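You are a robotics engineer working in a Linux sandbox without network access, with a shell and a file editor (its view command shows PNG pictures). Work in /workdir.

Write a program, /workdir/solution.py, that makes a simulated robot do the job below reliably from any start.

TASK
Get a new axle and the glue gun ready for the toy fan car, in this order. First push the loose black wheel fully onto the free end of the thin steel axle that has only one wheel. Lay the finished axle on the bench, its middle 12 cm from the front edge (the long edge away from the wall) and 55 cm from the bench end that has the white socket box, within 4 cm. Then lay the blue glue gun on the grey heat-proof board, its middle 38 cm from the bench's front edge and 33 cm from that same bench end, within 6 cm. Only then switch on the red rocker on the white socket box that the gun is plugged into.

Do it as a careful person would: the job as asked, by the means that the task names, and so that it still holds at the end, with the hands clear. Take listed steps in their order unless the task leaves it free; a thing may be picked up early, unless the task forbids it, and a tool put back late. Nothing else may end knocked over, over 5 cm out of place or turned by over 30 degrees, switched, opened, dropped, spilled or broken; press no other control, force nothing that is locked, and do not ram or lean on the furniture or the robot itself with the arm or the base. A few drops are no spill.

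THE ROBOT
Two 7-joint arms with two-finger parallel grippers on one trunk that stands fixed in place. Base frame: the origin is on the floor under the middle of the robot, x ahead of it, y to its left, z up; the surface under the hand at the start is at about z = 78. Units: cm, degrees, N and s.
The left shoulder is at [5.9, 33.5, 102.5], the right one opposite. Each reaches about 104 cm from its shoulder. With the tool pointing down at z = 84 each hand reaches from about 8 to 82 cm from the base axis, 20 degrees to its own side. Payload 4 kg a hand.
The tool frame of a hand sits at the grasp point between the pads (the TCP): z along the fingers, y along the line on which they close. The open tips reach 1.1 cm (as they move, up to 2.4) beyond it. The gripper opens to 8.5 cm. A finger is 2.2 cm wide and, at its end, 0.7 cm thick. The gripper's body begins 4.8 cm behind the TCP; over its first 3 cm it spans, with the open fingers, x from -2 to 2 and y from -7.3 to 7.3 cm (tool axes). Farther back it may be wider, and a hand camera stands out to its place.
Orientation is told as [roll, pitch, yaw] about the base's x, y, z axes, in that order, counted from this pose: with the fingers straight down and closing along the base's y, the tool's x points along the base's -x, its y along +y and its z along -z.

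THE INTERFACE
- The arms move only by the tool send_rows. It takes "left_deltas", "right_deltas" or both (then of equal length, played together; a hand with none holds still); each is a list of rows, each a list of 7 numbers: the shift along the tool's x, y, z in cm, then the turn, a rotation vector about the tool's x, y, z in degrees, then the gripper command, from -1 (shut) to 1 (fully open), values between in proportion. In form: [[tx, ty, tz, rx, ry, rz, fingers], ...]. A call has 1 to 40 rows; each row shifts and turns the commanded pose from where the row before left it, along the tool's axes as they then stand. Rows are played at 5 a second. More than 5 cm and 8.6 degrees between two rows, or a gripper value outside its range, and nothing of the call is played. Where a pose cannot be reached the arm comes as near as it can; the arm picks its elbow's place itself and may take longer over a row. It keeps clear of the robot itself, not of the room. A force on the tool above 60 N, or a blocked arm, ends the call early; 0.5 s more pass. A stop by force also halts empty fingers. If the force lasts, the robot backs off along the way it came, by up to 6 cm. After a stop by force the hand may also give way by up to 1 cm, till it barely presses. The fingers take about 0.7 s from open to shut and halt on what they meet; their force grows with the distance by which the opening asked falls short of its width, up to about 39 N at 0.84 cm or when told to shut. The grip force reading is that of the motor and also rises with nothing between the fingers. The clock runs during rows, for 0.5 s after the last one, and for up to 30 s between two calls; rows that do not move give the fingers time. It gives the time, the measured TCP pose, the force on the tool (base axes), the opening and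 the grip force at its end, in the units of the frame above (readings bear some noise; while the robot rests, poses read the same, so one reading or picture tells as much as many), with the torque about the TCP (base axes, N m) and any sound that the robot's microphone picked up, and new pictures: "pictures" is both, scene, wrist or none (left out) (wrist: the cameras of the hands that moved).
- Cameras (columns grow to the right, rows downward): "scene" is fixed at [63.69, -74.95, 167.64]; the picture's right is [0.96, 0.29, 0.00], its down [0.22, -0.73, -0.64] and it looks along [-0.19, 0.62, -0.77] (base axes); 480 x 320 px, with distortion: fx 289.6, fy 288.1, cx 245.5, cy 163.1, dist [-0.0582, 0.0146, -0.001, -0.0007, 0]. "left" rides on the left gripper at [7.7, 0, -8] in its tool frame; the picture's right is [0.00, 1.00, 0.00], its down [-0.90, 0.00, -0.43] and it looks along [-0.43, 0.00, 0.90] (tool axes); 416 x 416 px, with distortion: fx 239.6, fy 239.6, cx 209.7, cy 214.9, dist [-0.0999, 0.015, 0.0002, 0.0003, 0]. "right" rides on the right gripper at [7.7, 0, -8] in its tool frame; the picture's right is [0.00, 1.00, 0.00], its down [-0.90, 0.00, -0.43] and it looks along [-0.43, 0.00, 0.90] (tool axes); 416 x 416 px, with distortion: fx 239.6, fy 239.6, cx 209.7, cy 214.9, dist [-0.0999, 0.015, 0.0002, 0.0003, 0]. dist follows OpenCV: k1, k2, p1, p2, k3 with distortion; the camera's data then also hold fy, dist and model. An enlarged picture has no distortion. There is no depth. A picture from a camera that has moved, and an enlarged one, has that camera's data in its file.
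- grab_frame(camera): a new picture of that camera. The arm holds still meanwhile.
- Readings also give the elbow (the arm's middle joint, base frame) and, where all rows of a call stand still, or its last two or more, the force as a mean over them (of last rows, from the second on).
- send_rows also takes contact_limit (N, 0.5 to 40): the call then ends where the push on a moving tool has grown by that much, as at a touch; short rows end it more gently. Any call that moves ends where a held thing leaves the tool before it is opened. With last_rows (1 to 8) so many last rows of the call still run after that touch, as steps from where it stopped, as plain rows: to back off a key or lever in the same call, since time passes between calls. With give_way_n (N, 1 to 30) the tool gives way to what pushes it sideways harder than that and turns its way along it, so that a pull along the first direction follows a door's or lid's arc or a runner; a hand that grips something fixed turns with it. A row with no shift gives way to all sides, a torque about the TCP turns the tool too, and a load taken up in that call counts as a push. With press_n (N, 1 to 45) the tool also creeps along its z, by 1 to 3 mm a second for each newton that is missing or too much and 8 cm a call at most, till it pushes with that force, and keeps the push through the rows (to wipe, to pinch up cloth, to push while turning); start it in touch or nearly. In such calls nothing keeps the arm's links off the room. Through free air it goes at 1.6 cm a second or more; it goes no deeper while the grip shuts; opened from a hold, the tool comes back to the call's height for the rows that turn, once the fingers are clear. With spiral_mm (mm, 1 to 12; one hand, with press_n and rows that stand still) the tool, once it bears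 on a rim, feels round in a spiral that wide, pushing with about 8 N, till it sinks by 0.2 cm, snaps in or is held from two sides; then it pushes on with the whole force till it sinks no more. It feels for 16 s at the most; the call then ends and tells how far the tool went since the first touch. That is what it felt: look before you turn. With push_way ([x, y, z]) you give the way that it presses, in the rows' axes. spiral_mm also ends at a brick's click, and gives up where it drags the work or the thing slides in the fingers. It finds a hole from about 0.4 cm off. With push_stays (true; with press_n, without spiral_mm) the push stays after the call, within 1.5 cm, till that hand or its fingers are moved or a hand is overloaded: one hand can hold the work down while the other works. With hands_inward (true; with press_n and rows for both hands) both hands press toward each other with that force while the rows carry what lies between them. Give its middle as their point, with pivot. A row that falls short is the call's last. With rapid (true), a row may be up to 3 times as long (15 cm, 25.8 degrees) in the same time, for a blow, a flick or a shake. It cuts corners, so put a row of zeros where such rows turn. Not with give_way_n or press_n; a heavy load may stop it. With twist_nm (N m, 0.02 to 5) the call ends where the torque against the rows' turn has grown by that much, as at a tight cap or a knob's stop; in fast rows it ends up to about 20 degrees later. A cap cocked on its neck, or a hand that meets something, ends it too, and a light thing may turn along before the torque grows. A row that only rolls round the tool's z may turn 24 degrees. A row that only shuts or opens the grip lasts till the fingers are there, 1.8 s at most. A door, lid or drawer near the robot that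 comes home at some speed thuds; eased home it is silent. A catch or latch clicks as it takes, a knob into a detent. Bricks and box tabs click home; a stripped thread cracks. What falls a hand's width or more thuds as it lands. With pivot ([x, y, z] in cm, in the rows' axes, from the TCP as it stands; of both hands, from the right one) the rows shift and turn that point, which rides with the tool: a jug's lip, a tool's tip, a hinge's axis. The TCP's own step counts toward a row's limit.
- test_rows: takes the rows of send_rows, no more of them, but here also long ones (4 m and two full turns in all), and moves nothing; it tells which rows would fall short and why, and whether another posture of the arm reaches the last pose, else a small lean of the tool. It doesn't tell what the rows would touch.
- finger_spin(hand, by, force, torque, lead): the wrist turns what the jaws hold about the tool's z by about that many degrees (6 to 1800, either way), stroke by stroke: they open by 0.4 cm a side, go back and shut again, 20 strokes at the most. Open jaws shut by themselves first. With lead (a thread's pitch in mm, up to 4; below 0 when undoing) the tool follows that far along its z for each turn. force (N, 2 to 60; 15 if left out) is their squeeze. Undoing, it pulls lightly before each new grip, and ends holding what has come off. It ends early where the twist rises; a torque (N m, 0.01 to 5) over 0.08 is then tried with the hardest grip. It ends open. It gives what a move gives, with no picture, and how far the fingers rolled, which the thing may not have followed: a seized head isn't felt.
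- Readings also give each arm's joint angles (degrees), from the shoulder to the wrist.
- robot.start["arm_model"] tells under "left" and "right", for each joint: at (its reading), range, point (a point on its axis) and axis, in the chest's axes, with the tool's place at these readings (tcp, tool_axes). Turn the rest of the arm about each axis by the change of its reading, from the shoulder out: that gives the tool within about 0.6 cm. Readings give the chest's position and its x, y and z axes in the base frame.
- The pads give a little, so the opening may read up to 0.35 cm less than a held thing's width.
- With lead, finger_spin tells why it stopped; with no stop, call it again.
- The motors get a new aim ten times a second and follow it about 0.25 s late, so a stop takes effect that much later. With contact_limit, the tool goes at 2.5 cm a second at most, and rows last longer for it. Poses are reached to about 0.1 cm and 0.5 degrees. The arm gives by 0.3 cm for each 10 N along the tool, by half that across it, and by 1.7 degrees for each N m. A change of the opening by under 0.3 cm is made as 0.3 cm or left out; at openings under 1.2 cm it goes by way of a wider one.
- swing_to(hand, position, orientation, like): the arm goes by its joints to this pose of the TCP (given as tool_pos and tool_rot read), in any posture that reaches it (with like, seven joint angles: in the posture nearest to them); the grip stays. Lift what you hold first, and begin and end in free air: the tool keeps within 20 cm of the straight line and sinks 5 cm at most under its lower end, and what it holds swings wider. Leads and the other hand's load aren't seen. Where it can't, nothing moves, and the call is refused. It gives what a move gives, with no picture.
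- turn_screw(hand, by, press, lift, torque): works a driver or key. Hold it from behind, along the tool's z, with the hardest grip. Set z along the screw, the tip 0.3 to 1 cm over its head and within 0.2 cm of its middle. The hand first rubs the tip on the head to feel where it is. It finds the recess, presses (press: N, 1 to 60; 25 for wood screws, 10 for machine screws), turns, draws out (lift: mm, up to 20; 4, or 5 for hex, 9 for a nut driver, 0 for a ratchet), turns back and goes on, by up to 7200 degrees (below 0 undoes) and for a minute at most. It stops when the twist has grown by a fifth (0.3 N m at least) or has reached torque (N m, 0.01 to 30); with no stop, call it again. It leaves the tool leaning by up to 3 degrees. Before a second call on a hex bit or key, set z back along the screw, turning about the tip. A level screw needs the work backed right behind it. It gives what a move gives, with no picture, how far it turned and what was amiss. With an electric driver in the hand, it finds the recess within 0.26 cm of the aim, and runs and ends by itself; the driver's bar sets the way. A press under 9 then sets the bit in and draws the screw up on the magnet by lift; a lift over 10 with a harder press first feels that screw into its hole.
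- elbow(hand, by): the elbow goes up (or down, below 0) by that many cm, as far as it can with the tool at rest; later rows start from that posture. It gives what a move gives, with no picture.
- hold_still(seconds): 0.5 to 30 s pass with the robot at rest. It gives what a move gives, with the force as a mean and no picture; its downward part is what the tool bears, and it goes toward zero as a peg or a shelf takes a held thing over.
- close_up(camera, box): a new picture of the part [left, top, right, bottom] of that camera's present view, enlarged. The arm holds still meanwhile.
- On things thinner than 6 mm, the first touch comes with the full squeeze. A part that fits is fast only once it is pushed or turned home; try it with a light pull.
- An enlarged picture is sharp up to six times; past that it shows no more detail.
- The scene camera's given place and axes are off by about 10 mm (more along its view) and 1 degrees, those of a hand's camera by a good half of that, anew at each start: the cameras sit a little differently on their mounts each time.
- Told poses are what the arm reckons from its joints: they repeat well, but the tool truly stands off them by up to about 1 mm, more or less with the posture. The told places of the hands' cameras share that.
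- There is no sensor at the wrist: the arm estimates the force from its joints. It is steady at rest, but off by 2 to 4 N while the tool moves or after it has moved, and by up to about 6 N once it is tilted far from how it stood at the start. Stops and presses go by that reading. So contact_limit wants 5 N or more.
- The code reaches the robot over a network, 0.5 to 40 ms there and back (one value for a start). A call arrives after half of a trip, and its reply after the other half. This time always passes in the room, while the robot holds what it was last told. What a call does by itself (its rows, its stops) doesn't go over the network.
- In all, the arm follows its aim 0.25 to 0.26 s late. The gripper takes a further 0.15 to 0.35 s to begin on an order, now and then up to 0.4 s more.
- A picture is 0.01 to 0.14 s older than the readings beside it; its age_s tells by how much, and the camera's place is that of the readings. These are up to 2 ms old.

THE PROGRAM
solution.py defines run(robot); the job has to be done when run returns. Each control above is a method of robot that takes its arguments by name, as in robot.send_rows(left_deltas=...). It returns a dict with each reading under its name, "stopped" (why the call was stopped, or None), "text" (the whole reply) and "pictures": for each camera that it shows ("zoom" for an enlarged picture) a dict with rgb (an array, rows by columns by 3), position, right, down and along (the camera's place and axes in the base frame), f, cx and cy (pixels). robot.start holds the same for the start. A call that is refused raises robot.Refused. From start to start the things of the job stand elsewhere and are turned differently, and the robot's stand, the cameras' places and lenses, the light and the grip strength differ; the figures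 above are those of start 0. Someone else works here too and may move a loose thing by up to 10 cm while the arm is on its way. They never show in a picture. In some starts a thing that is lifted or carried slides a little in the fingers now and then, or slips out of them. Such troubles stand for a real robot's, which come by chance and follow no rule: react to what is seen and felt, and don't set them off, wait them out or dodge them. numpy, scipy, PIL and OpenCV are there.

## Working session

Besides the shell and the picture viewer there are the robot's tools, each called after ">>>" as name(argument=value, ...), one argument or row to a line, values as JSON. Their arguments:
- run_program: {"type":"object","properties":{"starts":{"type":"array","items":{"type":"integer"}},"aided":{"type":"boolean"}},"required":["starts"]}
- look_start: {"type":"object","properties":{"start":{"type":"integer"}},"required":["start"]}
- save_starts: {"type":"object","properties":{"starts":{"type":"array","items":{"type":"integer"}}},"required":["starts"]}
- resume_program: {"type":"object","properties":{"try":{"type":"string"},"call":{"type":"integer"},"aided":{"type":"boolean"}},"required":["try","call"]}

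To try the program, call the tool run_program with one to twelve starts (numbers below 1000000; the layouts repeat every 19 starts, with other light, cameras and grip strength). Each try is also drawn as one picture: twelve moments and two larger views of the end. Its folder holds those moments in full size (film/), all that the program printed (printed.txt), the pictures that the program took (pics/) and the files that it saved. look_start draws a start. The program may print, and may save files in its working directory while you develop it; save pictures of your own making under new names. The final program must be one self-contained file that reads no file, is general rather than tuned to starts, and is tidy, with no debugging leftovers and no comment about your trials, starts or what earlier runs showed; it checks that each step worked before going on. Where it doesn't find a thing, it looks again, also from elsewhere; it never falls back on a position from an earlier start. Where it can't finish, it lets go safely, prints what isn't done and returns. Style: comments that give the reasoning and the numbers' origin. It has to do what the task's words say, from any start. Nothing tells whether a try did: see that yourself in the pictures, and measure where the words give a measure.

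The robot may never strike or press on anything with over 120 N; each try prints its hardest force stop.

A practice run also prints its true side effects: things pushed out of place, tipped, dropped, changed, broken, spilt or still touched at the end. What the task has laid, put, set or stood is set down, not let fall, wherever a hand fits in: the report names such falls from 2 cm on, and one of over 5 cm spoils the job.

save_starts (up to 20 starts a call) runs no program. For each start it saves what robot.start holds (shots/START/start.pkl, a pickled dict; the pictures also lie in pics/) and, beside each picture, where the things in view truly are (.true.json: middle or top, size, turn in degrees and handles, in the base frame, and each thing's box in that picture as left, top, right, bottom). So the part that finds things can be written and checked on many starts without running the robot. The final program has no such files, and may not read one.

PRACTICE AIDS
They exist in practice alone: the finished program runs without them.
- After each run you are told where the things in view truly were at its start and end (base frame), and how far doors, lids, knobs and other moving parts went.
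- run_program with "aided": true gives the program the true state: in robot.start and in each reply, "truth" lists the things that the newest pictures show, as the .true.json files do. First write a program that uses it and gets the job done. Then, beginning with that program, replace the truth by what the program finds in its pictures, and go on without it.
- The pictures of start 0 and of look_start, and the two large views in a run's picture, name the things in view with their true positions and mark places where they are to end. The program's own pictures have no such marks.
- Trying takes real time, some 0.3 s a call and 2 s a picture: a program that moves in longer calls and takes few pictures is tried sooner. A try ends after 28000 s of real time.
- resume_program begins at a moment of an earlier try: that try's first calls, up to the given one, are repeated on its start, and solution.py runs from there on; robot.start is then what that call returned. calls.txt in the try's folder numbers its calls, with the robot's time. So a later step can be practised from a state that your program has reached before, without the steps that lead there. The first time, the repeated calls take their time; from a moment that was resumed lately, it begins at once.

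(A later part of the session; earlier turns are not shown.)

View /tmp/gun027.png

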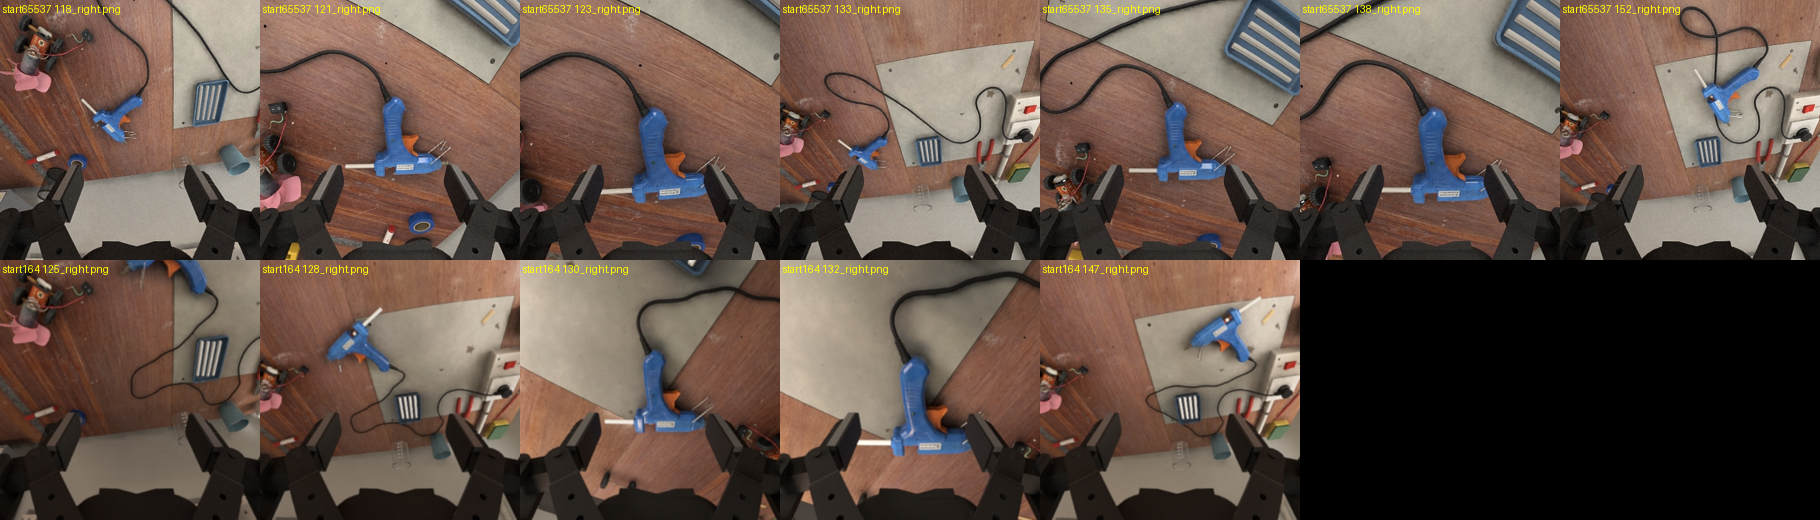

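```bash
cd /workdir && grep -nE 'open\(|pickle|truth|DBG|imwrite|\.save\(|import (os|sys|json)|print\(' solution.py; python3 -m pyflakes solution.py 2>/dev/null; awk 'length>120' solution.py | wc -l; cmp solution.py runs/027_start999983/solution.py && cmp solution.py runs/026_start159/solution.py && echo "identical to the tested file"
```

```text
1243:        print(f"Stopped, because {trouble}. Not done: {'; '.join(to_do)}.")
0
identical to the tested file
```

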